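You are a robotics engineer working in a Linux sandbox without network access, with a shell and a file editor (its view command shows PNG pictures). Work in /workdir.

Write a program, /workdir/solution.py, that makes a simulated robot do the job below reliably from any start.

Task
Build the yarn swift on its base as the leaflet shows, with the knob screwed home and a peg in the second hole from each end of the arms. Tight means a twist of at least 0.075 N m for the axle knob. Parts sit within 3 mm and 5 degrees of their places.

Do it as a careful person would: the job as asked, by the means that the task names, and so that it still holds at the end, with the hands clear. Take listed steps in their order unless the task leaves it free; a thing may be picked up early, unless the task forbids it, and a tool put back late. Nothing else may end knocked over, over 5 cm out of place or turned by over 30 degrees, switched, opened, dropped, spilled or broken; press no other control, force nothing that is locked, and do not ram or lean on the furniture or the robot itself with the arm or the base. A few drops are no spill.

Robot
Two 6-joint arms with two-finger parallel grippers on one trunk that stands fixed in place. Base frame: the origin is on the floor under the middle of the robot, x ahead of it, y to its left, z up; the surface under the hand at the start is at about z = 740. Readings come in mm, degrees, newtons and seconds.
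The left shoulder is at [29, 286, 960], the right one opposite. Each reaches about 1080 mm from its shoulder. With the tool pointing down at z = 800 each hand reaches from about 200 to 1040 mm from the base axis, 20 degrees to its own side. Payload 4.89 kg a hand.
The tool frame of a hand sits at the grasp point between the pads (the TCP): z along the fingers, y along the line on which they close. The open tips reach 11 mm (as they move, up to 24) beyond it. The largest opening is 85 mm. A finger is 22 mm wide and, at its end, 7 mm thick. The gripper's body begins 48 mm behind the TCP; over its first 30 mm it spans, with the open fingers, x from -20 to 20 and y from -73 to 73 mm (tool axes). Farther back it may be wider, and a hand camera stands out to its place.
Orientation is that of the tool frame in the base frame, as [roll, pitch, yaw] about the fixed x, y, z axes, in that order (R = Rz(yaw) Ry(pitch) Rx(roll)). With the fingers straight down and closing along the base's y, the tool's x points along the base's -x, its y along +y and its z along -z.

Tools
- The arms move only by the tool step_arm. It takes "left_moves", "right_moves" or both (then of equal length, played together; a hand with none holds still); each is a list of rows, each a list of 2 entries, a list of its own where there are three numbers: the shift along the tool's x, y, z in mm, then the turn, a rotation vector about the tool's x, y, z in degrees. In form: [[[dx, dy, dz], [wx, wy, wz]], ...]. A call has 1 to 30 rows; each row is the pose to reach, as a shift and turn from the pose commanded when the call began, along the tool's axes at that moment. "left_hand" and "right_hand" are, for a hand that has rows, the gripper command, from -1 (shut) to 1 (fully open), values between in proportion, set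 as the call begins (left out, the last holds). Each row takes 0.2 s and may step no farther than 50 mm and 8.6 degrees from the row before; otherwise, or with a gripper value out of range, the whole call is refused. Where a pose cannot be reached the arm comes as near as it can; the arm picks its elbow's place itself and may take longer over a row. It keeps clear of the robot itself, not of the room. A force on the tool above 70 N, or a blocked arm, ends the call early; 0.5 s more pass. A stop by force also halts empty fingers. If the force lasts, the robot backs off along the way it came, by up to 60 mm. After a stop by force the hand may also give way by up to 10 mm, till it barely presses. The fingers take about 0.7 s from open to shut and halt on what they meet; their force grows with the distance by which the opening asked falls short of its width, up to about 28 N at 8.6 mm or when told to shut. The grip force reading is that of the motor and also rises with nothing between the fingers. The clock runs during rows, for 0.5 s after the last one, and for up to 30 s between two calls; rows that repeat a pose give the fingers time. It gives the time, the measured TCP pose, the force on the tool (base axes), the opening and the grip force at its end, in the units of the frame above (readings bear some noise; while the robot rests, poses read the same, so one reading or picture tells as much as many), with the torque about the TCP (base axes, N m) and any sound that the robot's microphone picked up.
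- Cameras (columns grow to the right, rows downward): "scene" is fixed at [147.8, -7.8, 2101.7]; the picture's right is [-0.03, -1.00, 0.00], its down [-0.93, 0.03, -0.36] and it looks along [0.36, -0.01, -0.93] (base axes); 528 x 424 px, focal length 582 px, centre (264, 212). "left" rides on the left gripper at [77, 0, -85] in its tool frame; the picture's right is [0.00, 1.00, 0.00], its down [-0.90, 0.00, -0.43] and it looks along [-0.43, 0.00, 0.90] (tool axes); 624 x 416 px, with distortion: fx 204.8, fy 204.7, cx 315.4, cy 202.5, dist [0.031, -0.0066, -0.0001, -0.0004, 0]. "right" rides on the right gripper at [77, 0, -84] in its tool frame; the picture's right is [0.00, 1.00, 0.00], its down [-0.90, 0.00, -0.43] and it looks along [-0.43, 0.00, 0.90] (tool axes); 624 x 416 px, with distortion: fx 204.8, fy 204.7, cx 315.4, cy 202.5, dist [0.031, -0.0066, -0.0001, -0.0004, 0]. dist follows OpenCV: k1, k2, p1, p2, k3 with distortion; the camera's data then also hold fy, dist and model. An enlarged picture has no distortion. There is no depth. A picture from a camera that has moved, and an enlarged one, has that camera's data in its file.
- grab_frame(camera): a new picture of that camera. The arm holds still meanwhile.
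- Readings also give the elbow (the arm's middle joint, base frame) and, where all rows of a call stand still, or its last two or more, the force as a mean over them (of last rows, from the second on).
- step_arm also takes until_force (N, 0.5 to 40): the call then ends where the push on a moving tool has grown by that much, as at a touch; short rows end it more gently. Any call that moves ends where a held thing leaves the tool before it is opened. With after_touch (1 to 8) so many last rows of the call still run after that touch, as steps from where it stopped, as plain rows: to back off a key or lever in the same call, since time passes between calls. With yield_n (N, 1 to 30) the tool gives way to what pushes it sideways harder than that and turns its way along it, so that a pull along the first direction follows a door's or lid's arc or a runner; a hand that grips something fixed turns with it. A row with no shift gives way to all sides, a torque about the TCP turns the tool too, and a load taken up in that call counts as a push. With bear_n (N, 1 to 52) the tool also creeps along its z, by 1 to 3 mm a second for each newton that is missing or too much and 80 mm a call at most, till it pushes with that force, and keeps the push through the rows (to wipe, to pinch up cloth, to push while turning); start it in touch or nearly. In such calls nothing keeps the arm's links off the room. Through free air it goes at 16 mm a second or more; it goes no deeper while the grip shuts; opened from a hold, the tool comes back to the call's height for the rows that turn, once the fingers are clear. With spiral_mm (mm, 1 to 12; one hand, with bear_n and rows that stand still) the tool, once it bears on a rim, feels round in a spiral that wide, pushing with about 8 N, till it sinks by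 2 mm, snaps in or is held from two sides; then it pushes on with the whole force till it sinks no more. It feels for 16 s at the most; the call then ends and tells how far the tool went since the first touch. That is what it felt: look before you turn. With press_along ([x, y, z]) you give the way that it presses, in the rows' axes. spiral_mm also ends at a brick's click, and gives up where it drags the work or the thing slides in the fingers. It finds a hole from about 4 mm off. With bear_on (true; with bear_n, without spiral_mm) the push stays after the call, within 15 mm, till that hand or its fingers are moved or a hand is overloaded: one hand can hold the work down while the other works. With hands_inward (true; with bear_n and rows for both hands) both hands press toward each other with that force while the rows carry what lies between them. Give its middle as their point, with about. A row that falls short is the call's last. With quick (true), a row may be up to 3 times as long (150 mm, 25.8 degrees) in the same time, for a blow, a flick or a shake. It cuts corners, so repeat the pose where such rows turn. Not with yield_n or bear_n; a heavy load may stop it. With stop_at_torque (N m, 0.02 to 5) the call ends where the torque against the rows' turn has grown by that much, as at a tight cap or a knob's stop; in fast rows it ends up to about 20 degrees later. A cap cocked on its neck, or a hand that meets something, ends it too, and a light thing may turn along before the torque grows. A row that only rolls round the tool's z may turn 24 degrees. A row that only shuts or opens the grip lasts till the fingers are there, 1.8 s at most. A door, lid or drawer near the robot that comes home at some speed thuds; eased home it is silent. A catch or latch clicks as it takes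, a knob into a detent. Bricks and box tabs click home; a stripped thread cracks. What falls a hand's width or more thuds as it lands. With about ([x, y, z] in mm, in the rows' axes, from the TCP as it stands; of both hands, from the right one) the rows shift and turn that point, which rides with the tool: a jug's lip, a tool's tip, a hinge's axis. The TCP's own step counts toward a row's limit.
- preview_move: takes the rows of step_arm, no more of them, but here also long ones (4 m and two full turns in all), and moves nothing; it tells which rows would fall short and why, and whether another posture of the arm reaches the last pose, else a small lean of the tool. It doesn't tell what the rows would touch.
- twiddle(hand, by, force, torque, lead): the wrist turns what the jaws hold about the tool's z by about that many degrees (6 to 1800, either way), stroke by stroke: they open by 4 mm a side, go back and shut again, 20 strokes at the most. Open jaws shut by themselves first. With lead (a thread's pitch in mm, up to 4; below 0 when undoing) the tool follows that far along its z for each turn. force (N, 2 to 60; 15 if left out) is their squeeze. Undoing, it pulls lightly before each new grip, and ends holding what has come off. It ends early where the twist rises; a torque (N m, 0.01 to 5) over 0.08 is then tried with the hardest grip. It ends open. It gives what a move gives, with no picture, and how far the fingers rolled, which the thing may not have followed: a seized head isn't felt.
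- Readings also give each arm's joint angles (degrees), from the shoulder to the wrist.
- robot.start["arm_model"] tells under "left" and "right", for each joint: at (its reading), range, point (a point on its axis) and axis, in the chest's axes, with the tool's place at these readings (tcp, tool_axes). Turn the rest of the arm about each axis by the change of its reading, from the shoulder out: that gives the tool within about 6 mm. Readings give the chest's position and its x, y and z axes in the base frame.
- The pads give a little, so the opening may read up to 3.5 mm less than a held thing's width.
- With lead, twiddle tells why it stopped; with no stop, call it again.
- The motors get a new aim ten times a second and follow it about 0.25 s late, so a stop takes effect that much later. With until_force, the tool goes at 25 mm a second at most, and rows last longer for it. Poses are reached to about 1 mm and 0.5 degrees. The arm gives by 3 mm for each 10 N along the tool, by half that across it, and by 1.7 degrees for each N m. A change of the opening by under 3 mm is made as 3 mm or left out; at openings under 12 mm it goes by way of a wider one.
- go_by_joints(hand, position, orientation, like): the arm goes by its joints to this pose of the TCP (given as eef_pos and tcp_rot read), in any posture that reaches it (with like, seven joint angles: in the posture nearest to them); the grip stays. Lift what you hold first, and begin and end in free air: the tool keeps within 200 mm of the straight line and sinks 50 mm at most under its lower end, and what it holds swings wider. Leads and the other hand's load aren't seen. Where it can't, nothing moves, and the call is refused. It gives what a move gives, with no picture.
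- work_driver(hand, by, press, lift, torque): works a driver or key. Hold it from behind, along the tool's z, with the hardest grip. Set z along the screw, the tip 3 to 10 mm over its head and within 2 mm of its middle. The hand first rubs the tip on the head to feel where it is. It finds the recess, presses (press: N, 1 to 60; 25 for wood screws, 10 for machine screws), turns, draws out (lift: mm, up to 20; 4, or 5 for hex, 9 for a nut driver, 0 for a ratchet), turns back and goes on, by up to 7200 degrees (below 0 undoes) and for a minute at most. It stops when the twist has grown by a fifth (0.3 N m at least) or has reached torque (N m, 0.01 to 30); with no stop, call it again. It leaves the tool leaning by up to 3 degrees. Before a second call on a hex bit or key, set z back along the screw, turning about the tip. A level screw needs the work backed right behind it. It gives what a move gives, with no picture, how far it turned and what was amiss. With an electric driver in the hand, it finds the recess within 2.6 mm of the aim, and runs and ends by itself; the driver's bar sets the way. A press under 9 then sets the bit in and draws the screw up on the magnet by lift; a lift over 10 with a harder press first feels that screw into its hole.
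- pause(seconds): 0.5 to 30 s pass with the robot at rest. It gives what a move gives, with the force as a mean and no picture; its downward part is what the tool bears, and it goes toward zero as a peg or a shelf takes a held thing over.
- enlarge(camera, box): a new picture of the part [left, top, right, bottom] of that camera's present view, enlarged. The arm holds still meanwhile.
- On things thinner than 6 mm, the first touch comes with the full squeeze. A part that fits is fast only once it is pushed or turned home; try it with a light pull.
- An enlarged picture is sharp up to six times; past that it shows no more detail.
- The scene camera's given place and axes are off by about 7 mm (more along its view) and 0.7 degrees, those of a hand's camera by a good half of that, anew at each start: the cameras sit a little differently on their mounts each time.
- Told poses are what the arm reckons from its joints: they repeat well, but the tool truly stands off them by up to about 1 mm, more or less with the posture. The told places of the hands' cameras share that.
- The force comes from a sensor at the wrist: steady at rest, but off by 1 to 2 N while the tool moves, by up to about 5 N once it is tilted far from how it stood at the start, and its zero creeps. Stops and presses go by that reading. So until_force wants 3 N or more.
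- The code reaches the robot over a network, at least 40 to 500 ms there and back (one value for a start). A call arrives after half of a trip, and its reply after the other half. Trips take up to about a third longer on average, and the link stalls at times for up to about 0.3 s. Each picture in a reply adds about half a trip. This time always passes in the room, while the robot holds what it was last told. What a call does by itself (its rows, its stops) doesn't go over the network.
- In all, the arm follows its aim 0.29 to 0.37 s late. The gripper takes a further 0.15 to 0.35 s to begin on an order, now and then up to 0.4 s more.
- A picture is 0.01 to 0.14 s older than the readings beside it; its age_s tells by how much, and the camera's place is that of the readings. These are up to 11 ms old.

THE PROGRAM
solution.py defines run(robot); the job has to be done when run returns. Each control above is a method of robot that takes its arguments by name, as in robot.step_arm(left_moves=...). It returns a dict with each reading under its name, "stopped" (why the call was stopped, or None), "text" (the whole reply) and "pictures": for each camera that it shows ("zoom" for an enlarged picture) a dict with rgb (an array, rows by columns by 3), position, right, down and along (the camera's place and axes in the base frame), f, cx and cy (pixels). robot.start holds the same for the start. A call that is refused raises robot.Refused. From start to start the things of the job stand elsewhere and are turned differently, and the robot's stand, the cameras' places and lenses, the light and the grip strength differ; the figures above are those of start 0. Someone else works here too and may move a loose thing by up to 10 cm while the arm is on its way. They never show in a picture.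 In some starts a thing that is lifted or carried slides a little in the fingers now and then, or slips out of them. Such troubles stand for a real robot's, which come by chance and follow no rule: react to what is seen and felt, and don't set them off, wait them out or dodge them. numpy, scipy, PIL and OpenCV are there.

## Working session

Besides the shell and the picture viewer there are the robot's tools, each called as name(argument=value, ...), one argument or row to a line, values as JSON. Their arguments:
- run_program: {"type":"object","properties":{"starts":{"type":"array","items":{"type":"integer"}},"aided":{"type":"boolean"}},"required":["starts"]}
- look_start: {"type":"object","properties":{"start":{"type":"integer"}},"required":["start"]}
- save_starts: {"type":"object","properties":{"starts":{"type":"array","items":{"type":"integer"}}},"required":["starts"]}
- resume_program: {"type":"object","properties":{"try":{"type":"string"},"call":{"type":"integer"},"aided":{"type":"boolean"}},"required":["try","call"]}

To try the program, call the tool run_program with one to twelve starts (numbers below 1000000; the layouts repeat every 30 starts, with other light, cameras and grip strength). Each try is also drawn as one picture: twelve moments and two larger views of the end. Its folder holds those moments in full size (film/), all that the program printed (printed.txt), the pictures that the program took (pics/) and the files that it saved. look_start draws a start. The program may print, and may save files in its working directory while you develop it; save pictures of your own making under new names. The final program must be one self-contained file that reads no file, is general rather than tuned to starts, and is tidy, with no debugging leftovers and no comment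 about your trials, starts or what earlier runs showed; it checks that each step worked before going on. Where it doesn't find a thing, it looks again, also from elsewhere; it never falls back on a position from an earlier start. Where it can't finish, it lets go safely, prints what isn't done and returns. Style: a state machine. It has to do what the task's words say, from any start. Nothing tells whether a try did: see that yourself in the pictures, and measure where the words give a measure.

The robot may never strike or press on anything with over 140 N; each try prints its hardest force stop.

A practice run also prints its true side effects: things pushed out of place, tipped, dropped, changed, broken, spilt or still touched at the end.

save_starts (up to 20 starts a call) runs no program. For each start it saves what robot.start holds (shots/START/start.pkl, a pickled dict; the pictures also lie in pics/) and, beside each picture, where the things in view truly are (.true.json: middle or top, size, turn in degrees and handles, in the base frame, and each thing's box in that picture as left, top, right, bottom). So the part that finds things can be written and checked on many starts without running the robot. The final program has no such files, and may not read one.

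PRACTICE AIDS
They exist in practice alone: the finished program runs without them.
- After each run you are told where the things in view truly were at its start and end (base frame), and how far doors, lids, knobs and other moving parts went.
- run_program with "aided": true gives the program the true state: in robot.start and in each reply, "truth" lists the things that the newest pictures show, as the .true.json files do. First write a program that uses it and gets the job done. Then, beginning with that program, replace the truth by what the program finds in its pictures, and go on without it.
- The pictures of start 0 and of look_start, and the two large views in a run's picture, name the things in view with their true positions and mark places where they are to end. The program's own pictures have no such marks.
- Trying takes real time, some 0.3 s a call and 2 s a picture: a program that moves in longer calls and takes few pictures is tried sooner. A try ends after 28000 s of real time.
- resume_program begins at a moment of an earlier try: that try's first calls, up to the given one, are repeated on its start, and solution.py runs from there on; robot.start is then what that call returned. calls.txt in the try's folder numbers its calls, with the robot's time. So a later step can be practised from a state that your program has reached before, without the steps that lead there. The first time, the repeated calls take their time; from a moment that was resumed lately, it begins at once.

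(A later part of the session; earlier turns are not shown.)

```bash
cd /workdir; cat src/e_world.py
```

```text
# ---------------------------------------------------------------- the table and what is on it

COUNTS = {"foot": 1, "arm": 2, "hub": 1, "knob": 1, "peg": 4, "rest": 4, "arm tray": 1, "fittings tray": 1}
TRAY_LOADS = {"arm tray": ("foot", "arm"), "fittings tray": ("hub", "knob", "peg", "rest")}
RACK = 28.0
BARS = ("base", "foot", "arm")
ARM_MIDDLE = lap_bar(44, 32, 20, 33, 1, [(0, 4.5, 1)])


@functools.lru_cache(64)
def placed_skin(shape, pose):
    skin = pose(shape.skin)
    return skin, skin.min(axis=0), skin.max(axis=0)


class Thing:
    def __init__(self, kind, pose):
        self.kind, self.shape, self.pose = kind, SHAPES[kind], pose
        self.inspected = False

    @property
    def skin(self):
        return placed_skin(self.shape, self.pose)[0]


def overlap(a, b):
    """How deep two things reach into each other."""
    return -min(a.shape.distance(a.pose.local(b.skin)).min(), b.shape.distance(b.pose.local(a.skin)).min())


def equivalents(kind, pose):
    """The poses in which a thing of the kind fills the same space."""
    if kind in BARS:
        return [pose, Pose(pose.p, pose.R @ turn(Z, 180))]
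    axes = [pose.axis] + [-pose.axis] * (kind in ("hub", "rest"))
    level = turn(Z, bearing(pose.axis))
    return [Pose(pose.p, swing(Z, axis) @ level @ turn(Z, yaw)) for axis in axes if axis[2] > -0.7 or len(axes) == 1
            for yaw in range(0, 360, 15)]


def levelled(pose):
    """The pose with its steepest axis made plumb."""
    axis = pose.R[:, np.abs(pose.R[2]).argmax()]
    return Pose(pose.p, swing(axis, Z * np.sign(axis[2])) @ pose.R)


def tipped(thing):
    """A thing's supposed pose, that pose tipped a little to each side, and for a fallen peg end for end."""
    pose = thing.pose
    along = unit(pose.R[:, 0] * FLAT) if thing.kind in BARS else heading(bearing(pose.axis))
    tips = ((along, 14), (np.cross(Z, along), 3)) if thing.kind in BARS else ((along, 20), (np.cross(Z, along), 20))
    poses = [pose] + [Pose(pose.p, turn(axis, side * angle) @ pose.R) for axis, angle in tips for side in (-1, 1)]
    if thing.kind == "peg" and pose.axis[2] < 0.9:
        poses += [pose @ Pose(z * Z, R) for z in (-15, 0, 15) for R in (UPRIGHT, OVERTURNED)]
    return poses


def fit_resting(views, kind, guess, reach, others=()):
    """Fits a thing that rests somewhere: level, unless the views speak for a tilt."""
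    shape = SHAPES[kind]
    fit = fit_pose(views, shape, guess, [reach] * 3 + [8, 8, 6], reach, others)
    if angle_between(fit.pose.R[2], levelled(fit.pose).R[2]) < 9:
        level = fit_pose(views, shape, levelled(fit.pose), [3, 3, 3, 0.2, 0.2, 3], 2.5, others)
        fit = level if level.score > fit.score - 0.025 else fit
    return fit


def fit_either_way_up(views, guess, reach, others=()):
    """Fits an arm; only its middle tells which way the notch opens."""
    fits = [fit_resting(views, "arm", pose, reach, others) for pose in (guess, guess @ Pose(R=OVERTURNED))]
    return max(fits, key=lambda fit: fit.score + fit_pose(views, ARM_MIDDLE, fit.pose, [0.2] * 6, 1.0, others).score)


def fit_thing(views, kind, guess, reach, others=()):
    return fit_either_way_up(views, guess, reach, others) if kind == "arm" else fit_resting(views, kind, guess, reach, others)


class Grip:
    """A way to hold a part: the tool's pose in the part's frame, the part's width and how much it is disliked."""

    def __init__(self, tool, width, cost=0.0):
        self.tool, self.width, self.cost = tool, width, cost


def tip_grip(point, width, cost, tilt, edge, face=UPRIGHT, depth=0.0):
    """The grip that has the point between the finger tips, by edge off their middle and by depth behind their end."""
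    R = tool_down(0, tilt)
    return Grip(Pose(R=face.T) @ Pose(np.array(point) - R @ [edge, 0, finger_reach(width) - depth], R), width, cost)


def bar_grips(width, height, depth, offset):
    """On any face, beside the middle, so that the axle passes the palm; best with the bore on the camera's side."""
    return [tip_grip([side * x, 0, high / 2 - depth + abs(tilt) / 12], wide,
                     (x - offset) / 20 + (side < 0) * 0.6 + abs(tilt) / 25, tilt, -6 * np.sign(tilt), face)
            for face, wide, high in ((UPRIGHT, width, height), (OVERTURNED, width, height), (ON_SIDE, height, width))
            for side in (1, -1) for x in (offset, offset + 15, offset + 35) for tilt in (0, -20, 20)]


def round_grips(width, z, tilts, lying):
    """At the height z from above; a part that lies on its side, slantwise or straight down at the heights in lying."""
    return ([tip_grip([0, 0, z + abs(tilt) / 12], width, cost, tilt, -6 * np.sign(tilt)) for tilt, cost in tilts]
            + [tip_grip([0, 0, lying[0]], width, 3, tilt, 4 * np.sign(tilt)) for tilt in (-45, 45, -135, 135)]
            + [tip_grip([0, 0, z], width, 5, tilt, 0, depth=4.5) for tilt in (-90, 90) for z in lying])


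GRIPS = {
    "foot": bar_grips(45, 24, 18, 42),
    "arm": bar_grips(32, 20, 16, 40),
    "hub": round_grips(48, -4.5, [(0, 0), (-25, 0.8)], [-6]),
    "knob": round_grips(32, -4, [(0, 0)], [-3]),
    "peg": round_grips(14, 30, [(0, 0), (-20, 0.6), (-35, 1.0), (-48, 1.4)], [30, 0, -25]),
    "rest": round_grips(38, -4, [(30, 0), (-30, 0.3), (42, 0.6), (-42, 0.9)], [-4]),
}


class World:
    """The things found so far, and the room that they leave to the hands."""

    def __init__(self):
        self.things, self.table = [], TABLE

    def of_kind(self, kind):
        return [thing for thing in self.things if thing.kind == kind]

    def near(self, point, *but):
        """Shapes and poses of the things that may hide something at the point."""
        return [(t.shape, t.pose) for t in self.things if t not in but and (norm(t.pose.p - point) < 330 or t.kind == "leaflet")]

    def gap(self, points, but=(), girth=0.0):
        """The least room around balls at the points. The table and the trays may be passed closer than other things."""
        least = 4 * (points[:, 2].min() - girth - self.table)
        for thing in self.things:
            if thing not in but:
                _, low, high = placed_skin(thing.shape, thing.pose)
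                close = ((points > low - girth - 30) & (points < high + girth + 30)).all(axis=1)
                if close.any():
                    distance = thing.shape.distance(thing.pose.local(points[close])).min() - girth
                    least = min(least, distance * 4 if "tray" in thing.kind else distance - 6 * (thing.kind == "leaflet"))
        return least

    def room(self, hand, tool):
        """The least room around the hand, its wrist and its load with the tool at a pose."""
        points = tool(gripper_shape(round(hand.opening)).skin)
        if hand.load:
            points = np.concatenate([points, (tool @ hand.hold)(hand.load.shape.skin)])
        return min(self.gap(points, [hand.load]), self.gap(hand.wrist(tool), [hand.load], hand.GIRTH))

    def stand(self, hand, poses, grip, part, rise=60.0, margin=14.0):
        """For a part at any of the poses: the best place for the tool, as (cost, tool, opening around the part).
        The arm must reach it, and the place that much higher, with a margin."""
        ranked = []
        for pose in poses:
            tool = pose @ grip.tool
            lean = angle_between(tool.axis, -Z)
            if lean < 66 - 0.7 * margin and hand.reaches(tool, margin) and hand.reaches(tool.moved(rise * Z), margin):
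                slack, roll = hand.posture(tool.moved(rise * Z))
                ranked.append(((roll / 160) ** 2 + lean / 60 + max(0, 50 - slack) / 30, tool))
        best = (np.inf, None, None)
        for cost, tool in sorted(ranked, key=lambda option: option[0]):
            for spare, penalty in ((18, 0), (9, 0.8)):
                if cost + penalty < best[0]:
                    opening = min(round(grip.width + spare), 85)
                    points = np.concatenate([tool(gripper_shape(opening).skin), tool(gripper_shape(round(grip.width)).skin),
                                             tool.moved(-40 * tool.axis)(gripper_shape(opening).skin),
                                             tool.moved(-45 * tool.axis + 30 * Z)(gripper_shape(opening).skin)])
                    gap = min(self.gap(points, [part]), self.gap(hand.wrist(tool), [part], hand.GIRTH))
                    total = cost + penalty + max(0, 9 - gap) / 4
                    if gap > margin / 9 and total < best[0]:
                        best = (total, tool, opening)
        return best

    def fingertips(self, hand, thing, point, yaws=range(0, 360, 30), tilts=(0, -30, 30, -45)):
        """The best place for the tool with its shut finger tips on a point of the thing, as (cost, tool)."""
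        poses = [Pose(point, turn(Z, yaw)) for yaw in yaws]
        return min((self.stand(hand, poses, tip_grip([0, 0, 0], 0, 0, tilt, -11 * np.sign(tilt)), thing, 30)[:2] for tilt in tilts),
                   key=lambda option: option[0])

    def drag(self, hands, part):
        """A (hand, tool, shift) by which finger tips on top of a part take it toward free room, or None."""
        skin = part.skin
        top = part.pose.p * FLAT + skin[np.linalg.norm((skin - part.pose.p)[:, :2], axis=1) < 28, 2].max() * Z
        rooms = {angle: [min(self.gap(skin + 5 * Z + far * heading(angle), [part]), 20) for far in (12, 30, 60)]
                 for angle in range(0, 360, 30)}
        for angle in sorted(rooms, key=lambda angle: heading(angle) @ unit(part.pose.p * FLAT) - sum(rooms[angle]))[:4]:
            shift = 32 * heading(angle)
            for hand in sorted(hands, key=lambda hand: norm(top - hand.shoulder)):
                tool = self.fingertips(hand, part, top - shift / 8)[1]
                if tool and self.gap(tool.moved(shift)(gripper_shape(0).skin), [part]) > 2 and hand.reaches(tool.moved(shift), 5):
                    return hand, tool, shift
        return None

    def free_spots(self, part, lie, near):
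        """Poses in which the part could be laid down between the trays' far ends, nearest first."""
        corners = np.concatenate([thing.skin for thing in self.things if thing.kind in ("base", "arm tray", "fittings tray")])
        low, high = corners.min(axis=0), corners.max(axis=0)
        height = self.table + 8 - (part.shape.skin @ lie.T)[:, 2].min()
        places = [np.array([x, y, height]) for x in np.arange(low[0], high[0], 30) for y in np.arange(low[1], high[1], 30)]
        for place in sorted(places, key=lambda place: norm(place - near)):
            for yaw in (0,) if lie is UPRIGHT and part.kind not in BARS else (0, 90, 180, 270):
                pose = Pose(place, turn(Z, yaw) @ lie)
                points = np.concatenate([pose(part.shape.skin) + rise * Z for rise in (10, 50, 90)])
                if (points.min(axis=0) > low)[:2].all() and self.gap(points, [part]) > 27:
                    yield pose

    def detect(self, views, kind, lies, floor):
        """Things of the kind that the views show on a floor of that height over the table, as (quality, thing)."""
        poses = [pose for view in views for pose in guesses(view, kind, lies, self.table + floor, COUNTS[kind] + 2)]
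        if kind == "peg":
            poses += standing_pegs(views, self.table + max(floor, RACK))
        found = []
        for n, guess in enumerate(poses):
            if any(norm(guess.p - pose.p) < 4 and norm(turn_of(guess.R @ pose.R.T)) < 4 for pose in poses[:n]):
                continue
            others = self.near(guess.p)
            fit = fit_thing(views, kind, guess, 5, others)
            colour = colour_match(views, kind, fit.pose, others)
            quality = fit.score * (1 + colour) / 2
            if quality > 0.33 and colour > 0.35 and fit.points > 30:
                thing = Thing(kind, fit.pose)
                found.append((quality + self.load_share(thing), thing))
        return found

    def find_leaflet(self, views, behind):
        """Takes in the leaflet, which faces the robot from near that point, so that the hands keep off it."""
        fits = [fit_pose(views, SHAPES["leaflet"], guess, [12, 12, 0.3, 0.2, 0.2, 4], 8) for view in views
                for guess in guesses(view, "leaflet", [(turn(Z, -35) @ LEANING, 70)], self.table - 3, 12)
                if norm(guess.p - behind) < 150]
        fit = max(fits, key=lambda fit: fit.score ** 2 * fit.points, default=None)
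        if fit and fit.score > 0.5:
            self.things.append(Thing("leaflet", fit.pose))

    def load_share(self, tray):
        """For a tray: the share of the parts that belong on it that lie on it."""
        parts = [thing for thing in self.things if thing.kind in TRAY_LOADS.get(tray.kind, ())]
        return sum(tray.shape.hides(2000 * Z, tray.pose.local([part.pose.p - 200 * Z]), 0)[0] for part in parts) / max(len(parts), 1)

    def allows(self, thing):
        """Whether a thing can be where it is supposed: held up, and in the way of no other."""
        rivals = [other for other in self.things if "tray" in other.kind or "tray" not in thing.kind]
        lowest = thing.skin[:, 2].min() - self.table
        held_up = -5 < lowest < 18 or lowest > 0 and any(overlap(thing, other) > -6 for other in rivals)
        return held_up and not any(self.clash(thing, other) for other in rivals)

    @staticmethod
    def clash(a, b):
        kinds = {a.kind, b.kind}
        if a.kind == b.kind and norm(a.pose.p - b.pose.p) < 12:
            return True
        if b.kind == "base" and norm((a.pose.p - b.pose.p)[:2]) < 4:
            return a.kind == "foot" and abs(wrap(a.pose.yaw - b.pose.yaw, 180)) < 20 and a.pose.p[2] < b.pose.p[2] + 12
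        if "peg" in kinds and kinds & {"arm", "rest", "fittings tray"} and min(abs(a.pose.axis[2]), abs(b.pose.axis[2])) > 0.95:
            return False
        return overlap(a, b) > (2.5 if "tray" in a.kind else 4.5)

    def missing(self):
        return [kind for kind, count in COUNTS.items() if "tray" not in kind and len(self.of_kind(kind)) < count]

    def take_stock(self, view_sets):
        """Looks through sets of views for the things as they are laid out, and takes in the best of each kind."""
        for kind, count in COUNTS.items():
            found = [item for views in view_sets for item in self.detect(views, kind, USUAL_LIES[kind], 6 * ("tray" not in kind))]
            for _, thing in sorted(found, key=lambda item: -item[0]):
                if len(self.of_kind(kind)) < count and self.allows(thing):
                    self.things.append(thing)

    def suspects(self, views, kind):
        """Where the views suggest a thing of the kind, however it lies and on whatever, best first."""
        found = [item for floor in (4, 24, 79) for item in self.detect(views, kind, USUAL_LIES[kind] + FALLEN_LIES[kind], floor)]
        things = [thing for _, thing in sorted(found, key=lambda item: -item[0]) if self.allows(thing)]
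        return [thing for n, thing in enumerate(things) if all(norm(thing.pose.p - other.pose.p) > 3 for other in things[:n])]
```

```bash
cd /workdir; head -c 29000 src/f_job.py
```

```text
# ---------------------------------------------------------------- the job

STEPS = ([("cross foot", "foot"), ("hub", "hub"), ("lower arm", "arm"), ("upper arm", "arm"), ("knob", "knob")]
         + [(f"peg {n}", "peg") for n in range(1, 5)] + [(f"yarn rest {n}", "rest") for n in range(1, 5)])
FOOT, HUB, LOWER_ARM, UPPER_ARM, KNOB, FIRST_PEG, FIRST_REST, DONE = 0, 1, 2, 3, 4, 5, 9, 13
ARM_ANGLE = 45.0
PEG_HOLE = ARM_HOLES[-2]
KNOB_TWIST, KNOB_PITCH, KNOB_TRAVEL = 0.12, 1.25, 9.0
HOLD_DOWN = 12.0
SEEN, CLEARLY_SEEN = 0.42, 0.54
GUIDE_SPREAD = {"base": [3, 3, 1.5, 0.2, 0.2, 2], "arm": [3, 3, 1.5, 0.7, 0.7, 2], "peg": [3, 3, 1, 1.5, 1.5, 1]}


class Job:
    """The state machine. Each state is a method that returns the next one."""

    def __init__(self, robot):
        self.robot = robot
        self.hands = [Hand(robot, "left"), Hand(robot, "right")]
        self.hand = self.hands[0]
        self.world = World()
        self.helper = self.base = self.part = self.grip = self.tool = self.swivel = self.pull = None
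        self.built, self.holes = {}, []
        self.surveyed = self.relay = False
        self.rounds = collections.Counter()

    def run(self):
        state = self.survey
        while state:
            self.rounds[self.step, state.__name__] += 1
            if self.rounds[self.step, state.__name__] > 14 and state != self.give_up:
                state = self.give_up
            try:
                state = state()
            except (Trouble, self.robot.Refused) as trouble:
                print(f"{self.step_name}: {trouble}")
                state = self.recover if state != self.give_up else None

    @property
    def step(self):
        return next(step for step in range(DONE + 1) if step not in self.built)

    @property
    def step_name(self):
        return STEPS[self.step][0] if self.step < DONE else "last look"

    # ------------------------------------------------------------ moving and looking

    @property
    def other_hand(self):
        return self.hands[self.hand is self.hands[0]]

    def use(self, hand):
        if hand is not self.hand:
            self.travel(self.hand.home)
            self.hand = hand

    def dismiss_helper(self):
        helper, self.helper = self.helper, None
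        if helper:
            helper.aim = helper.pose
            helper.let_go()
            self.travel(helper.home, hand=helper)

    def nearest_hand(self, point):
        return min(self.hands, key=lambda hand: norm(point - hand.shoulder))

    def travel(self, goal, opening=None, hand=None):
        """Takes a hand, usually the working one, to the goal, as high over the things on the way as is needed."""
        hand = hand or self.hand
        start = hand.aim
        best = (-np.inf, None)
        for height in np.arange(min(start.p[2], goal.p[2], 1139), 1140, 15):
            way = hand.way(*(pose.moved(max(height - pose.p[2], 0) * Z) for pose in (start, goal)))
            if best[1] and any(hand.posture(pose)[0] < 2 for pose in way):
                break
            room = min(self.world.room(hand, pose) for pose in way)
            if room > best[0]:
                best = (room, way)
            if room > 14:
                break
        if best[0] < 2:
            raise Trouble("there is no free way for the hand")
        way = best[1]
        rise = [way[0]] * 2 if way[0].p[2] > start.p[2] + 1 else []
        sink = [way[-1]] * 2 if way[-1].p[2] > goal.p[2] + 1 else []
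        hand.move([*rise, *way[1:-1], *sink, goal], opening=opening)

    def touch(self, hand, tool):
        """Sets the shut finger tips down on what lies under them with the tool at about that pose."""
        self.travel(tool.moved(25 * Z), 0, hand)
        hand.set_opening(0)
        if not hand.follow([tool.moved(-12 * Z)], 1.5, until_force=4):
            raise Trouble("the finger tips feel nothing")

    def view_from(self, point, distance, asides=(-16, 16), rolls=(0, 45, -45, 90, -90, 135, -135), leans=(0, 18, 36)):
        """Poses with a view of the point that the working hand can take."""
        hand = self.hand
        now = hand.posture(hand.aim)[1]
        for farther, lean, roll in itertools.product((0, 50, 110, 180), leans, sorted(rolls, key=lambda r: abs(r - now))):
            poses = [hand.viewpoint(point, distance + farther, lean, roll, aside) for aside in asides]
            if all(hand.reaches(pose, 12) and self.world.room(hand, pose) > 20 for pose in poses):
                return sorted(poses, key=lambda pose: norm(pose.p - hand.aim.p))
        return []

    def look(self, poses, points):
        views = []
        for pose in poses:
            self.travel(pose)
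            views.append(self.hand.photo(points))
        if not views:
            raise Trouble("there is no place to look from")
        return views

    def look_at(self, thing):
        skin = thing.skin - thing.pose.p
        return self.look(self.view_from(thing.pose.p, 165 + 0.3 * norm(np.ptp(skin, axis=0))), thing.pose.p + 1.15 * skin)

    def look_around(self, place, points=None):
        """Two views from high over a place, of the table round it or enlarged to the points."""
        place = place * FLAT + (self.world.table + 20) * Z
        corners = place + np.array([[x, y, 0] for x in (-210, 210) for y in (-210, 210)])
        return self.look(self.view_from(place, 350, (-12, 12), rolls=(0,)), corners if points is None else points)

    def refit(self, thing, views, spread=None, reach=4.0, guesses=(), least=SEEN):
        """Measures a thing anew in the views, within a spread if it is known how it rests. Tells whether it is there."""
        others = self.world.near(thing.pose.p, thing, self.hand.load)
        fits = [fit_thing(views, thing.kind, guess, reach, others) if spread is None else
                fit_pose(views, thing.shape, guess, spread, reach, others) for guess in guesses or [thing.pose]]
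        fit = max(fits, key=lambda fit: fit.score * (fit.points > 20))
        if fit.score < least or fit.points <= 20:
            return False
        axle = self.base.pose.p
        angle = bearing(fit.pose.p - axle) - bearing(thing.pose.p - axle) if thing.kind == "peg" else fit.pose.yaw - thing.pose.yaw
        shift = self.about_axle(angle).moved((fit.pose.p - axle) * (thing is self.base))
        for rider in self.riders(thing):
            rider.pose = shift @ rider.pose
        thing.pose = fit.pose
        return True

    def refit_built(self, thing, views):
        return self.refit(thing, views, GUIDE_SPREAD[thing.kind], guesses=[levelled(thing.pose)])

    @property
    def rotor(self):
        """The built parts that turn about the axle."""
        return [part for part in self.built.values() if part.kind in ("arm", "peg", "rest")]

    def riders(self, thing):
        """The built parts that move when the thing does."""
        if thing is self.base:
            return list(self.built.values())
        return self.rotor if thing in self.rotor and thing.kind != "rest" else []

    def about_axle(self, angle):
        return Pose(self.base.pose.p, turn(Z, angle)) @ Pose(-self.base.pose.p)

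    def find_again(self, thing, views, floor, period):
        """Measures a built bar that may have moved far; of headings that look alike it keeps the nearest."""
        found = [Pose(guess.p, turn(Z, wrap(guess.yaw - thing.pose.yaw, period)) @ levelled(thing.pose).R)
                 for guess in guesses(views[0], thing.kind, [(UPRIGHT, 180)], self.world.table + floor, 3)]
        if thing is not self.base:
            found = [Pose(thing.pose.p, pose.R) for pose in found]
        found += [self.about_axle(angle) @ levelled(thing.pose) for angle in (0, -6, 6, -12, 12, -18, 18)]
        spread = np.array(GUIDE_SPREAD[thing.kind]) * [2, 2, 1, 1, 1, 1]
        return self.refit(thing, views, spread, 6, found) and self.refit_built(thing, views)

    def measure_hold(self):
        """Measures where the load sits in the fingers; it may have slid."""
        hand, shape = self.hand, self.hand.load.shape
        near = shape.skin[np.linalg.norm(hand.hold(shape.skin), axis=1) < 125]
        view = hand.photo((hand.pose @ hand.hold)(1.25 * near))
        view.blockers.pop()
        pads = hand.pose @ Pose((finger_reach(hand.opening) - 10) * Z)
        believed = hand.pose @ hand.hold
        steady = fit_pose([view], shape, believed, [0.4, 1, 0.5, 0.4, 0.4, 0.4], 2.0, frame=pads)
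        sideways, spread = (0, -7, 7), [5, 1.5, 5, 1, 8, 1]
        if hand.load.kind == "peg":
            # Its outline hardly tells how far a peg is from the camera, so it keeps its place across the pads.
            pads, sideways, spread = Pose(pads.p, believed.R), (0,), [0.4, 1, 6, 1, 8, 1]
            pads.R = swing(hand.pose.axis, -believed.axis) @ hand.pose.R
        slides = [pads @ Pose([x, 0, z], turn(Y, pitch)) for x in sideways for z in (0, -5, 5, 10) for pitch in (0, -7, 7)]
        slid = max((fit_pose([view], shape, slide @ pads.inv() @ believed, spread, 4.0, frame=slide) for slide in slides),
                   key=lambda fit: fit.score)
        doubt = 0.025 + 0.004 * norm(slid.pose(believed.local(pads.p)) - pads.p)
        fit = slid if slid.score > steady.score + doubt else steady
        if fit.score < SEEN:
            raise Trouble("the part is not seen where it should be in the fingers")
        hand.hold = hand.pose.inv() @ fit.pose

    # ------------------------------------------------------------ where the parts go

    def seat(self, step):
        """The pose in which the part of a step ends, the thing that guides it there, and how far it slides on that."""
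        base = Pose(self.base.pose(70 * Z) * FLAT + (self.world.table + 12) * Z, turn(Z, self.base.pose.yaw))
        if step >= FIRST_REST:
            peg = self.built[step - 4]
            return Pose(peg.pose(-32 * Z) * FLAT + base(74 * Z) * Z, peg.pose.R), peg, 95
        if step >= FIRST_PEG:
            arm, x = self.holes[step - FIRST_PEG]
            return Pose(arm.pose(x * X) * FLAT + base(106 * Z) * Z), arm, 17
        if step == UPPER_ARM:
            return Pose(base(57 * Z), turn(Z, self.built[LOWER_ARM].pose.yaw + 90) @ OVERTURNED), self.base, 33
        height, yaw, slide = {FOOT: (0, 90, 92), HUB: (29.5, 0, 68), LOWER_ARM: (57, ARM_ANGLE, 33), KNOB: (78, 0, 12)}[step]
        return base @ Pose(height * Z, turn(Z, yaw)), self.base, slide

    def loose(self, kind):
        return [thing for thing in self.world.of_kind(kind) if thing not in self.built.values()]

    def plan(self, hands, parts):
        """The best (hand, part, grip) to take one of the parts straight to the present step's seat, or None."""
        seat, _, slide = self.seat(self.step)
        kind = parts[0].kind
        least, best = np.inf, None
        for hand, grip in itertools.product(hands, GRIPS[kind][:1] if kind == "knob" else GRIPS[kind]):
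            if grip.cost < least:
                put = grip.cost + self.world.stand(hand, equivalents(kind, seat), grip, parts[0], slide + 22)[0]
                for part in parts:
                    cost = put + norm(part.pose.p - hand.shoulder) / 300
                    if cost < least:
                        cost += self.world.stand(hand, equivalents(kind, part.pose), grip, part)[0]
                        if cost < least:
                            least, best = cost, (hand, part, grip)
        return best

    def wrong_face(self, part, tool):
        """Whether a bar is held by another face than the one that ends on top; tool is in the bar's frame."""
        return part.kind in BARS and tool.axis[2] * (-1 if self.step == UPPER_ARM else 1) > -0.5

    def plan_relay(self, hands, part):
        """A (hand, part, grip) to take a part to the other hand, or to a spot from which it is easier to go on, or None."""
        options = [(grip.cost + self.world.stand(hand, equivalents(part.kind, part.pose), grip, part)[0], hand, grip)
                   for hand in hands for grip in GRIPS[part.kind]]
        for cost, hand, grip in sorted(options, key=lambda option: option[0])[:8]:
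            if cost < np.inf and (self.wrong_face(part, grip.tool) or self.relay_spot(hand, part, grip, 14)):
                return hand, part, grip
        return None

    def relay_spot(self, hand, part, grip, margin):
        """A pose of the tool that lays the part down where a hand can take it to its seat, or at least on its side."""
        seat, before = self.seat(self.step)[0], part.pose
        upright = [] if part.kind == "peg" else [OVERTURNED if self.step == UPPER_ARM else UPRIGHT]
        near = (seat.p + before.p) / 2
        try:
            for lie in upright + [LYING] * (part.kind not in BARS):
                for part.pose in itertools.islice(self.world.free_spots(part, lie, near), 0, 120, 2):
                    tool = self.world.stand(hand, equivalents(part.kind, part.pose), grip, part, margin=margin)[1]
                    if tool and (lie is LYING and part.kind != "peg" or self.plan(self.hands, [part])):
                        return tool
            return None
        finally:
            part.pose = before

    def tool_at_seat(self):
        """Where the tool is when the load, as it is held, is seated; close to the pose chosen before, if there is one."""
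        hand = self.hand
        seat, _, slide = self.seat(self.step)
        grip, poses = Grip(hand.hold.inv(), self.grip.width), equivalents(self.part.kind, seat)
        if self.tool is None:
            return self.world.stand(hand, poses, grip, self.part, slide + 20, margin=3)[1]
        return min((pose @ grip.tool for pose in poses), key=lambda tool: norm(turn_of(tool.R @ self.tool.R.T)))

    # ------------------------------------------------------------ states: taking stock

    def survey(self):
        """Finds the base, calibrates both cameras on it and takes stock of the table on either side."""
        left, right = self.hands
        self.use(left)
        self.hand = right
        self.travel(right.home, Hand.OPEN)
        self.hand = left
        self.find_base()
        behind = self.base.pose.p + 220 * X
        self.world.find_leaflet(self.look_around(behind - 70 * X, behind + [[-90, -330, 0], [90, 330, 0]]), behind)
        view_sets = [self.look_around(self.base.pose.p + 320 * Y)]
        self.use(right)
        if not self.calibrate(self.base):
            raise Trouble("the second camera does not see the base")
        view_sets.append(self.look_around(self.base.pose.p - 320 * Y))
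        self.world.take_stock(view_sets)
        self.surveyed = True
        return self.choose

    def find_base(self):
        for x, y in ((700, 0), (600, 0), (820, 0), (700, 250), (700, -200)):
            views = self.look(self.view_from(np.array([x, y, TABLE]), 380, (0,), rolls=(0,)), None)
            fits = [fit_pose(views, SHAPES["base"], guess, [8, 8, 8, 1, 1, 4], 6)
                    for guess in guesses(views[0], "base", USUAL_LIES["base"], TABLE, 3)]
            for fit in sorted(fits, key=lambda fit: -fit.score)[:2]:
                self.base = Thing("base", fit.pose)
                self.world.things = [self.base]
                if fit.score > 0.35 and self.calibrate(self.base):
                    return
        raise Trouble("the base is not found")

    def calibrate(self, base):
        """Fits the working hand's camera mount, and with it the base, to views from several sides, far and near.
        The height of the base, which views tell badly, is felt."""
        hand, middle = self.hand, base.pose(20 * Z)
        end = min((-80 * X + 12 * Z, 80 * X + 12 * Z), key=lambda point: norm(base.pose(point) - hand.shoulder))
        stations = ((middle, 270, (-80, -50), (0, 18, 36)), (middle, 400, (0,), (0, 18)), (middle, 270, (80, 50), (0, 18, 36)),
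                    (middle, 270, (0,), (30, 42)), (base.pose(end), 165, (0,), (0, 18)))
        views = self.look([pose for point, distance, rolls, leans in stations
                           for pose in self.view_from(point, distance, (0,), rolls, leans)], base.skin)
        for reach in (14, 7):
            hand.mount.p, hand.mount.R = np.zeros(3), np.eye(3)
            fit = fit_pose(views, base.shape, base.pose, [12, 12, 3, 0.3, 0.3, 5], reach, calibrate=True)
            if fit.score > 0.52 and len(views) > 2:
                break
        else:
            return False
        base.pose = fit.pose
        self.touch(hand, hand.rolled(base.pose(end) + finger_reach(0) * Z, -Z, 0))
        self.world.table = hand.pose.p[2] - finger_reach(0) - 24
        hand.move([hand.aim.moved(30 * Z)], 10)
        felt = Pose(base.pose.p * FLAT + (self.world.table + 12) * Z, base.pose.R)
        base.pose = fit_pose(views, base.shape, felt, [12, 12, 0.01, 0.3, 0.3, 5], 7, calibrate=True).pose
        hand.cast = colour_cast(views, "base", base.pose)
        return True

    def remeasure(self):
        """Measures the swift anew from above: the base may have been moved, and the arms turned."""
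        if not self.find_again(self.base, views := self.look_around(self.base.pose.p), 0, 90 if self.built else 180):
            raise Trouble("the base is not seen")
        for step in (UPPER_ARM, LOWER_ARM):
            if step in self.built and not self.find_again(self.built[step], views, 59, 90 if UPPER_ARM in self.built else 180):
                raise Trouble(f"the {STEPS[step][0]} is not seen")
        if self.hand.load:
            return self.align
        return self.review if self.step == DONE else self.choose

    def search(self):
        """Looks for a missing part, first where it was last known to be, then all over the table.
        What the wide views suggest has to be borne out by enlarged ones."""
        kind = self.world.missing()[0]
        last = self.part.pose.p if self.part and self.part.kind == kind else self.base.pose.p
        places = [self.base.pose.p + [x, y, 0] for x in (30, -150) for y in (0, -280, 280, -540, 540)]
        for place in [last, *sorted(places, key=lambda place: norm(place - last))]:
            self.use(self.nearest_hand(place))
            for thing in self.world.suspects(self.look_around(place), kind)[:4]:
                views = self.look_around(place, thing.pose(1.3 * thing.shape.skin))
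                if self.refit(thing, views, guesses=tipped(thing), least=CLEARLY_SEEN) and self.world.allows(thing):
                    self.world.things.append(thing)
                    return self.choose
        return self.give_up

    # ------------------------------------------------------------ states: fetching a part

    def choose(self):
        """Picks the part and the hand for the next step."""
        if self.step == DONE:
            return self.remeasure
        if self.world.missing():
            return self.search
        if self.step >= FIRST_PEG and not self.holes:
            self.holes = sorted(((self.built[n], x) for n in (LOWER_ARM, UPPER_ARM) for x in (-PEG_HOLE, PEG_HOLE)),
                                key=lambda hole: -norm(hole[0].pose(hole[1] * X) - self.hands[1].shoulder))
        parts = self.loose(STEPS[self.step][1])
        plan = self.plan(self.hands, parts)
        for part in parts:
            if plan is None and not part.inspected:
                plan = (self.nearest_hand(part.pose.p), part, None)
        for part in parts:
            plan = plan or self.plan_relay(self.hands, part)
        if plan is None:
            return self.free_part(parts)
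        hand, self.part, self.grip = plan
        self.use(hand)
        return self.inspect

    def free_part(self, parts):
        """The state that makes room round one of the parts: by turning the arms off it, else by dragging it out."""
        swivels = (25, -25, 45, -45) if self.rotor else ()
        for self.part, self.swivel in itertools.product(parts, swivels):
            with self.arms_turned():
                if self.plan(self.hands, [self.part]) or self.plan_relay(self.hands, self.part):
                    return self.turn_arms
        for self.swivel, self.part in itertools.product((0, *swivels), parts):
            with self.arms_turned():
                self.pull = self.world.drag(self.hands, self.part)
            if self.pull:
                return self.turn_arms if self.swivel else self.drag
        raise Trouble("no hand gets at the part")

    def drag(self):
        """Drags a part that the fingers cannot get round, and looks where it has come to lie."""
        hand, tool, shift = self.pull
        self.use(hand)
        self.touch(hand, tool)
        self.world.things.remove(self.part)
        pressed = hand.aim.moved(-1.5 * Z)
        hand.follow([pressed], 1.5)
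        hand.follow([pressed.moved(shift)], 2, until_force=15)
        hand.move([hand.aim.moved(40 * Z)], 10)
        return self.search

    def inspect(self):
        """Measures the part from close by and settles on the grip."""
        part = self.part
        views = self.look_at(part)
        if not self.refit(part, views, guesses=tipped(part)):
            self.world.things.remove(part)
            return self.search
        part.inspected = True
        if part.kind == "knob" and norm((part.pose.p - self.base.pose.p)[:2]) < 4:
            return self.reach_knob
        plan = self.plan([self.hand], [part])
        self.relay = plan is None and self.plan(self.hands, self.loose(part.kind)) is None
        if self.relay:
            plan = self.plan_relay([self.hand], part)
        if plan is None:
            return self.choose
        self.grip = plan[2]
        return self.grasp

    def enclose(self, tool, opening):
        """Brings the open fingers round the part, after a last look. Tells whether it was still there."""
        hand, part, before = self.hand, self.part, self.part.pose
        self.travel(tool.moved(-45 * tool.axis), opening)
        if not self.refit(part, [hand.photo(part.skin)], [3, 3, 0.3, 0.3, 0.3, 2], 3.0) or norm(part.pose.p - before.p) > 2.5:
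            return False
        tool = tool.moved((part.pose(before.local(tool.p)) - tool.p) * FLAT)
        if hand.follow([tool.moved(-35 * tool.axis), tool, tool], 5, until_force=7):
            raise Trouble("the fingers met something on the way down")
        return True

    def grasp(self):
        """Takes the part and lifts it."""
        hand, part, grip = self.hand, self.part, self.grip
        _, tool, opening = self.world.stand(hand, equivalents(part.kind, part.pose), grip, part)
        if not self.enclose(tool, opening):
            return self.inspect
        hand.take(part, grip.width)
        on_guide = norm((part.pose.p - self.seat(self.step)[0].p)[:2]) < 5
        hand.move([hand.aim.moved((self.seat(self.step)[2] + 15 if on_guide else 50) * Z)], 10)
        self.measure_hold()
        if self.wrong_face(part, grip.tool):
            return self.hand_over
        return self.set_down if self.relay else self.align

    def hand_over(self):
        """Passes a bar to the other hand, which takes it by the next face round: a quarter turn toward its right side up."""
        giver, taker, part = self.hand, self.other_hand, self.part
        held, top = giver.hold.inv(), -1 if self.step == UPPER_ARM else 1
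        place = self.base.pose.p - 90 * X + 190 * Z
        options = []
        for grip, end in itertools.product(GRIPS[part.kind], (UPRIGHT, turn(Z, 180))):
            tool = Pose(R=end) @ grip.tool
            if abs(tool.axis[0]) < 0.1 and abs(tool.axis @ held.axis) < 0.3 and abs(tool.p[0] - held.p[0]) > 78:
                lie = swing((tool.axis + held.axis) * [0, 1, 1], -Z)
                for pose in (Pose(place, turn(Z, yaw) @ lie) for yaw in range(0, 360, 15)):
                    stances = ((giver, pose @ held), (taker, pose @ tool))
                    if all(hand.reaches(stance, 25) and stance.axis[1] * hand.side < -0.45 for hand, stance in stances):
                        strain = sum((hand.posture(stance)[1] / 160) ** 2 for hand, stance in stances)
                        options.append((9 * top * tool.axis[2] + grip.cost + strain, pose, Grip(tool, grip.width)))
        if not options:
            raise Trouble("the hands cannot meet")
        _, pose, grip = min(options, key=lambda option: option[0])
        self.travel(pose @ held)
        self.measure_hold()
        part.pose, self.helper = giver.pose @ giver.hold, taker
        tool = part.pose @ grip.tool
        self.travel(tool.moved(-70 * tool.axis), grip.width + 26, taker)
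        if taker.follow([tool, tool], 6, until_force=8):
            raise Trouble("the other hand does not get round the part")
        taker.take(part, grip.width)
        self.hand, self.helper, self.grip = taker, giver, grip
        self.dismiss_helper()
        self.measure_hold()
        return self.hand_over if self.wrong_face(part, grip.tool) else self.align

    def set_down(self):
        """Lays the load on a free spot, to take it again."""
        hand, part = self.hand, self.part
        tool = self.relay_spot(hand, part, Grip(hand.hold.inv(), self.grip.width), 4)
        if tool is None:
            spot = next(self.world.free_spots(part, levelled(hand.pose @ hand.hold).R, hand.pose.p), None)
            if spot is None:
                raise Trouble("there is no room to lay the part down")
            tool = spot @ hand.hold.inv()
        self.travel(tool.moved(25 * Z))
        hand.follow([tool.moved(-16 * Z)], 4, until_force=4)
        part.pose, part.inspected = hand.pose @ hand.hold, False
        hand.let_go()
        return self.choose

    # ------------------------------------------------------------ states: setting a part in

    def side_view(self, over, side, points):
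        """A pose a little to one side of the given one from which the points are not hidden by the loaded hand."""
        hand, right = self.hand, unit(over.R[:, 1] * FLAT)
        shifts = [side * far * right + back * np.cross(right, -Z) for far in (20, 45, 70) for back in (0, 35, -30, 60)]
        poses = [over.moved(shift) for shift in shifts if hand.reaches(over.moved(shift), 3)]
        poses.sort(key=lambda pose: norm(pose.p - over.p - side * 45 * right) / 200 - hand.sees(pose, points))
        return next((pose for pose in poses if self.world.room(hand, pose) > 8), over)

    def align(self):
        """Measures the guide from both sides of the load, then holds the load just over it."""
        hand = self.hand
        self.tool = None
        self.tool = self.tool_at_seat()
        if self.tool is None:
            return self.set_down
        seat, guide, slide = self.seat(self.step)
        over = self.tool.moved((slide + 20) * Z)
        cover = guide.skin[np.linalg.norm(guide.skin - seat.p, axis=1) < (170 if guide is self.base else 105)]
        sides = [self.side_view(over, side, cover) for side in (-1, 1)]
        views = self.look(sorted(sides, key=lambda pose: norm(pose.p - hand.aim.p)), cover)
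        guides = [guide] + [self.built[LOWER_ARM]] if self.step == UPPER_ARM else [guide]
        if not all(self.refit_built(thing, views) for thing in guides):
            return self.remeasure
        self.travel(self.tool_at_seat().moved((slide + 15) * Z))
        self.measure_hold()
        self.tool = self.tool_at_seat()
        seat = self.seat(self.step)[0]
        hand.settle_at(self.tool.moved((slide + 4) * seat.axis * np.sign(seat.axis[2])))
        return self.insert

    def insert(self):
        """Lowers the part by touch. Where it catches, it is rubbed to and fro under a light load."""
        hand = self.hand
        seat, _, slide = self.seat(self.step)
        up = seat.axis * np.sign(seat.axis[2])
        wanted = KNOB_TRAVEL if self.step == KNOB else 0.0
        line = hand.aim.moved(-(hand.pose.p[2] - self.tool.p[2]) * up)
        rubs, lowest = 0, np.inf
        while True:
            hand.follow([line.moved((wanted - 6) * up)], 4, until_force=5)
            if hand.opening < self.grip.width - 5:
                raise Trouble("the part has left the fingers")
            short = hand.pose.p[2] - self.tool.p[2] - wanted
            rubs, lowest = 1 if short < lowest - 2 else rubs + 1, min(short, lowest)
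            if short < (1.5 if rubs == 1 else 3):
                return self.screw if self.step == KNOB else self.release
            if rubs > 3:
                raise Trouble(f"the part catches {short:.0f} mm over its seat")
            centre, stroke = line.moved((short + wanted) * up), 0.5 + 1.3 * rubs
            strokes = [centre.moved(side * stroke * heading(a + 45 * rubs)) for a in (45, 135) for side in (1, -1, 0)]
            hand.follow(strokes, stroke / 2.7, bear_n=4, press_along=(-up @ hand.aim.R).tolist())

    def reach_knob(self):
        """Brings the fingers round a knob that is already on the axle."""
        self.grip = GRIPS["knob"][0]
        _, tool, opening = self.world.stand(self.hand, equivalents("knob", levelled(self.part.pose)), self.grip, self.part, 45, 3)
        if t
```

```bash
cd /workdir; tail -c +29001 src/f_job.py
```

```text
ool is None:
            self.use(self.nearest_hand(self.part.pose.p))
            return self.inspect
        return self.screw if self.enclose(tool, opening) else self.inspect

    def hold_down(self):
        """The other hand presses on an end of the cross, leaning away from the knob, so that the swift stays as it stands."""
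        helper = self.other_hand
        ends = [(bar, bar.pose([x, 0, 12])) for bar in (self.base, self.built[FOOT]) for x in (-108, 108)]
        for bar, end in sorted(ends, key=lambda option: norm(option[1] - helper.home.p) - norm(option[1] - self.hand.home.p))[:2]:
            tool = self.world.fingertips(helper, bar, end, [bearing(bar.pose.p - end) + yaw for yaw in (0, -15, 15)], [-35])[1]
            if tool:
                self.helper = helper
                self.touch(helper, tool)
                helper.follow([helper.aim] * 5, bear_n=HOLD_DOWN, bear_on=True, press_along=(-Z @ helper.aim.R).tolist())
                return

    def screw(self):
        """Turns the knob until it is tight. One that has not gone home before is first backed off."""
        hand = self.hand
        self.hold_down()
        hand.load, self.part.pose = None, self.seat(KNOB)[0]
        for by in [-360] * (self.rounds[KNOB, "check"] > 0) + [1080] * 5:
            reply = hand.read(self.robot.twiddle(hand=hand.name, by=by, force=15, torque=KNOB_TWIST, lead=KNOB_PITCH * np.sign(by)))
            hand.aim = hand.pose
            if by > 0 and "torque" in (reply["stopped"] or ""):
                self.dismiss_helper()
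                return self.release
        raise Trouble("the knob does not get tight")

    def release(self):
        self.part.pose = self.seat(self.step)[0]
        self.hand.let_go()
        return self.check

    def seated(self, step, part, views):
        """Whether the views show the part in the place of the step."""
        if not self.refit(part, views):
            return False
        seat = self.seat(step)[0]
        off, lean = part.pose.p - seat.p, angle_between(part.pose.axis, seat.axis)
        if part.kind in ("hub", "rest"):
            lean = min(lean, 180 - lean)
        skew = abs(wrap(part.pose.yaw - seat.yaw, 180)) if part.kind in BARS else 0
        return norm(off[:2]) < 6 and abs(off[2]) < 2.5 and lean < 4 and skew < 10

    def check(self):
        """Looks whether the part sits where it belongs."""
        step = self.step
        if not self.seated(step, self.part, self.look_at(self.part)):
            raise Trouble("the part is not seen in its place")
        self.built[step] = self.part
        return self.remeasure if step == KNOB else self.choose

    # ------------------------------------------------------------ states: the end, and setbacks

    def review(self):
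        """Turns the arms as the leaflet shows them if they have drifted, goes over the small parts and leaves the swift."""
        self.swivel = wrap(self.base.pose.yaw + ARM_ANGLE - self.built[LOWER_ARM].pose.yaw, 180)
        if abs(self.swivel) > 1.2 and self.rounds[DONE, "turn_arms"] < 3:
            return self.turn_arms
        views = self.look_around(self.base.pose.p)
        for step in range(KNOB, DONE):
            part = self.built[step]
            if not self.seated(step, part, views) and not self.seated(step, part, self.look_at(part)):
                self.part = self.built.pop(step)
                raise Trouble("the part is no longer in its place")
        self.travel(self.hand.home)
        print("The yarn swift is built.")
        return None

    def turn_arms(self):
        """Takes an arm between the knob and a peg and leads it round the axle by the swivel angle."""
        arc = [self.about_axle(angle) for angle in np.linspace(0, self.swivel, 3 + int(abs(self.swivel) / 3))]
        options = [(*self.world.stand(hand, [pose], grip, arm), hand, grip, arm)
                   for hand in self.hands for arm in self.rotor if arm.kind == "arm"
                   for pose in equivalents("arm", arm.pose) for grip in GRIPS["arm"]]
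        options.sort(key=lambda option: option[0] - abs(option[4].tool.p[0]) / 30 + (option[3] is not self.hand))
        for _, tool, opening, hand, self.grip, self.part in options:
            if tool and hand.reaches(arc[-1] @ tool.moved(45 * Z), 5):
                self.use(hand)
                if self.enclose(tool, opening):
                    hand.shut(self.grip.width)
                    hand.follow([shift @ hand.aim for shift in [*arc, arc[-1]]], 4, until_force=8)
                    hand.let_go()
                    self.swivel_model(self.swivel)
                return self.remeasure
        raise Trouble("no hand can turn the arms")

    def swivel_model(self, angle):
        for part in self.rotor:
            part.pose = self.about_axle(angle) @ part.pose

    @contextlib.contextmanager
    def arms_turned(self):
        """Supposes for a while that the arms have been turned by the swivel angle."""
        self.swivel_model(self.swivel)
        yield
        self.swivel_model(-self.swivel)

    def recover(self):
        """Gets the hand clear and goes back to where the trouble can be seen."""
        hand, part = self.hand, self.part
        hand.read(self.robot.pause(seconds=1.5))
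        hand.aim = hand.pose
        self.dismiss_helper()
        if hand.load and hand.opening > self.grip.width - 5:
            seat, _, slide = self.seat(self.step)
            depth = seat.p[2] + slide + 15 - (hand.pose @ hand.hold).p[2]
            if depth > 0:
                hand.move([hand.aim.moved(depth * Z)], 6)
            again = self.hand_over if self.wrong_face(part, hand.hold.inv()) else self.align
            return again if self.rounds[self.step, "recover"] % 3 else self.set_down
        lost = hand.load
        if lost:
            lost.pose = hand.pose @ hand.hold
        if hand.pose.p[2] < self.world.table + 200:
            hand.let_go()
        hand.load = None
        if not self.surveyed:
            return self.survey
        if lost and norm((lost.pose.p - self.seat(self.step)[0].p)[:2]) < 8 and lost.kind != "knob":
            lost.pose = self.seat(self.step)[0]
            return self.check
        if lost:
            self.world.things.remove(lost)
            return self.search
        if part:
            part.inspected = False
        return self.remeasure

    def give_up(self):
        """Lays down what is held and takes the hand away."""
        print("Not done: " + (", ".join(STEPS[step][0] for step in range(DONE) if step not in self.built) or "the last look"))
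        self.dismiss_helper()
        if self.hand.load:
            self.set_down()
        self.travel(self.hand.home, Hand.OPEN)
        return None


def run(robot):
    Job(robot).run()
```

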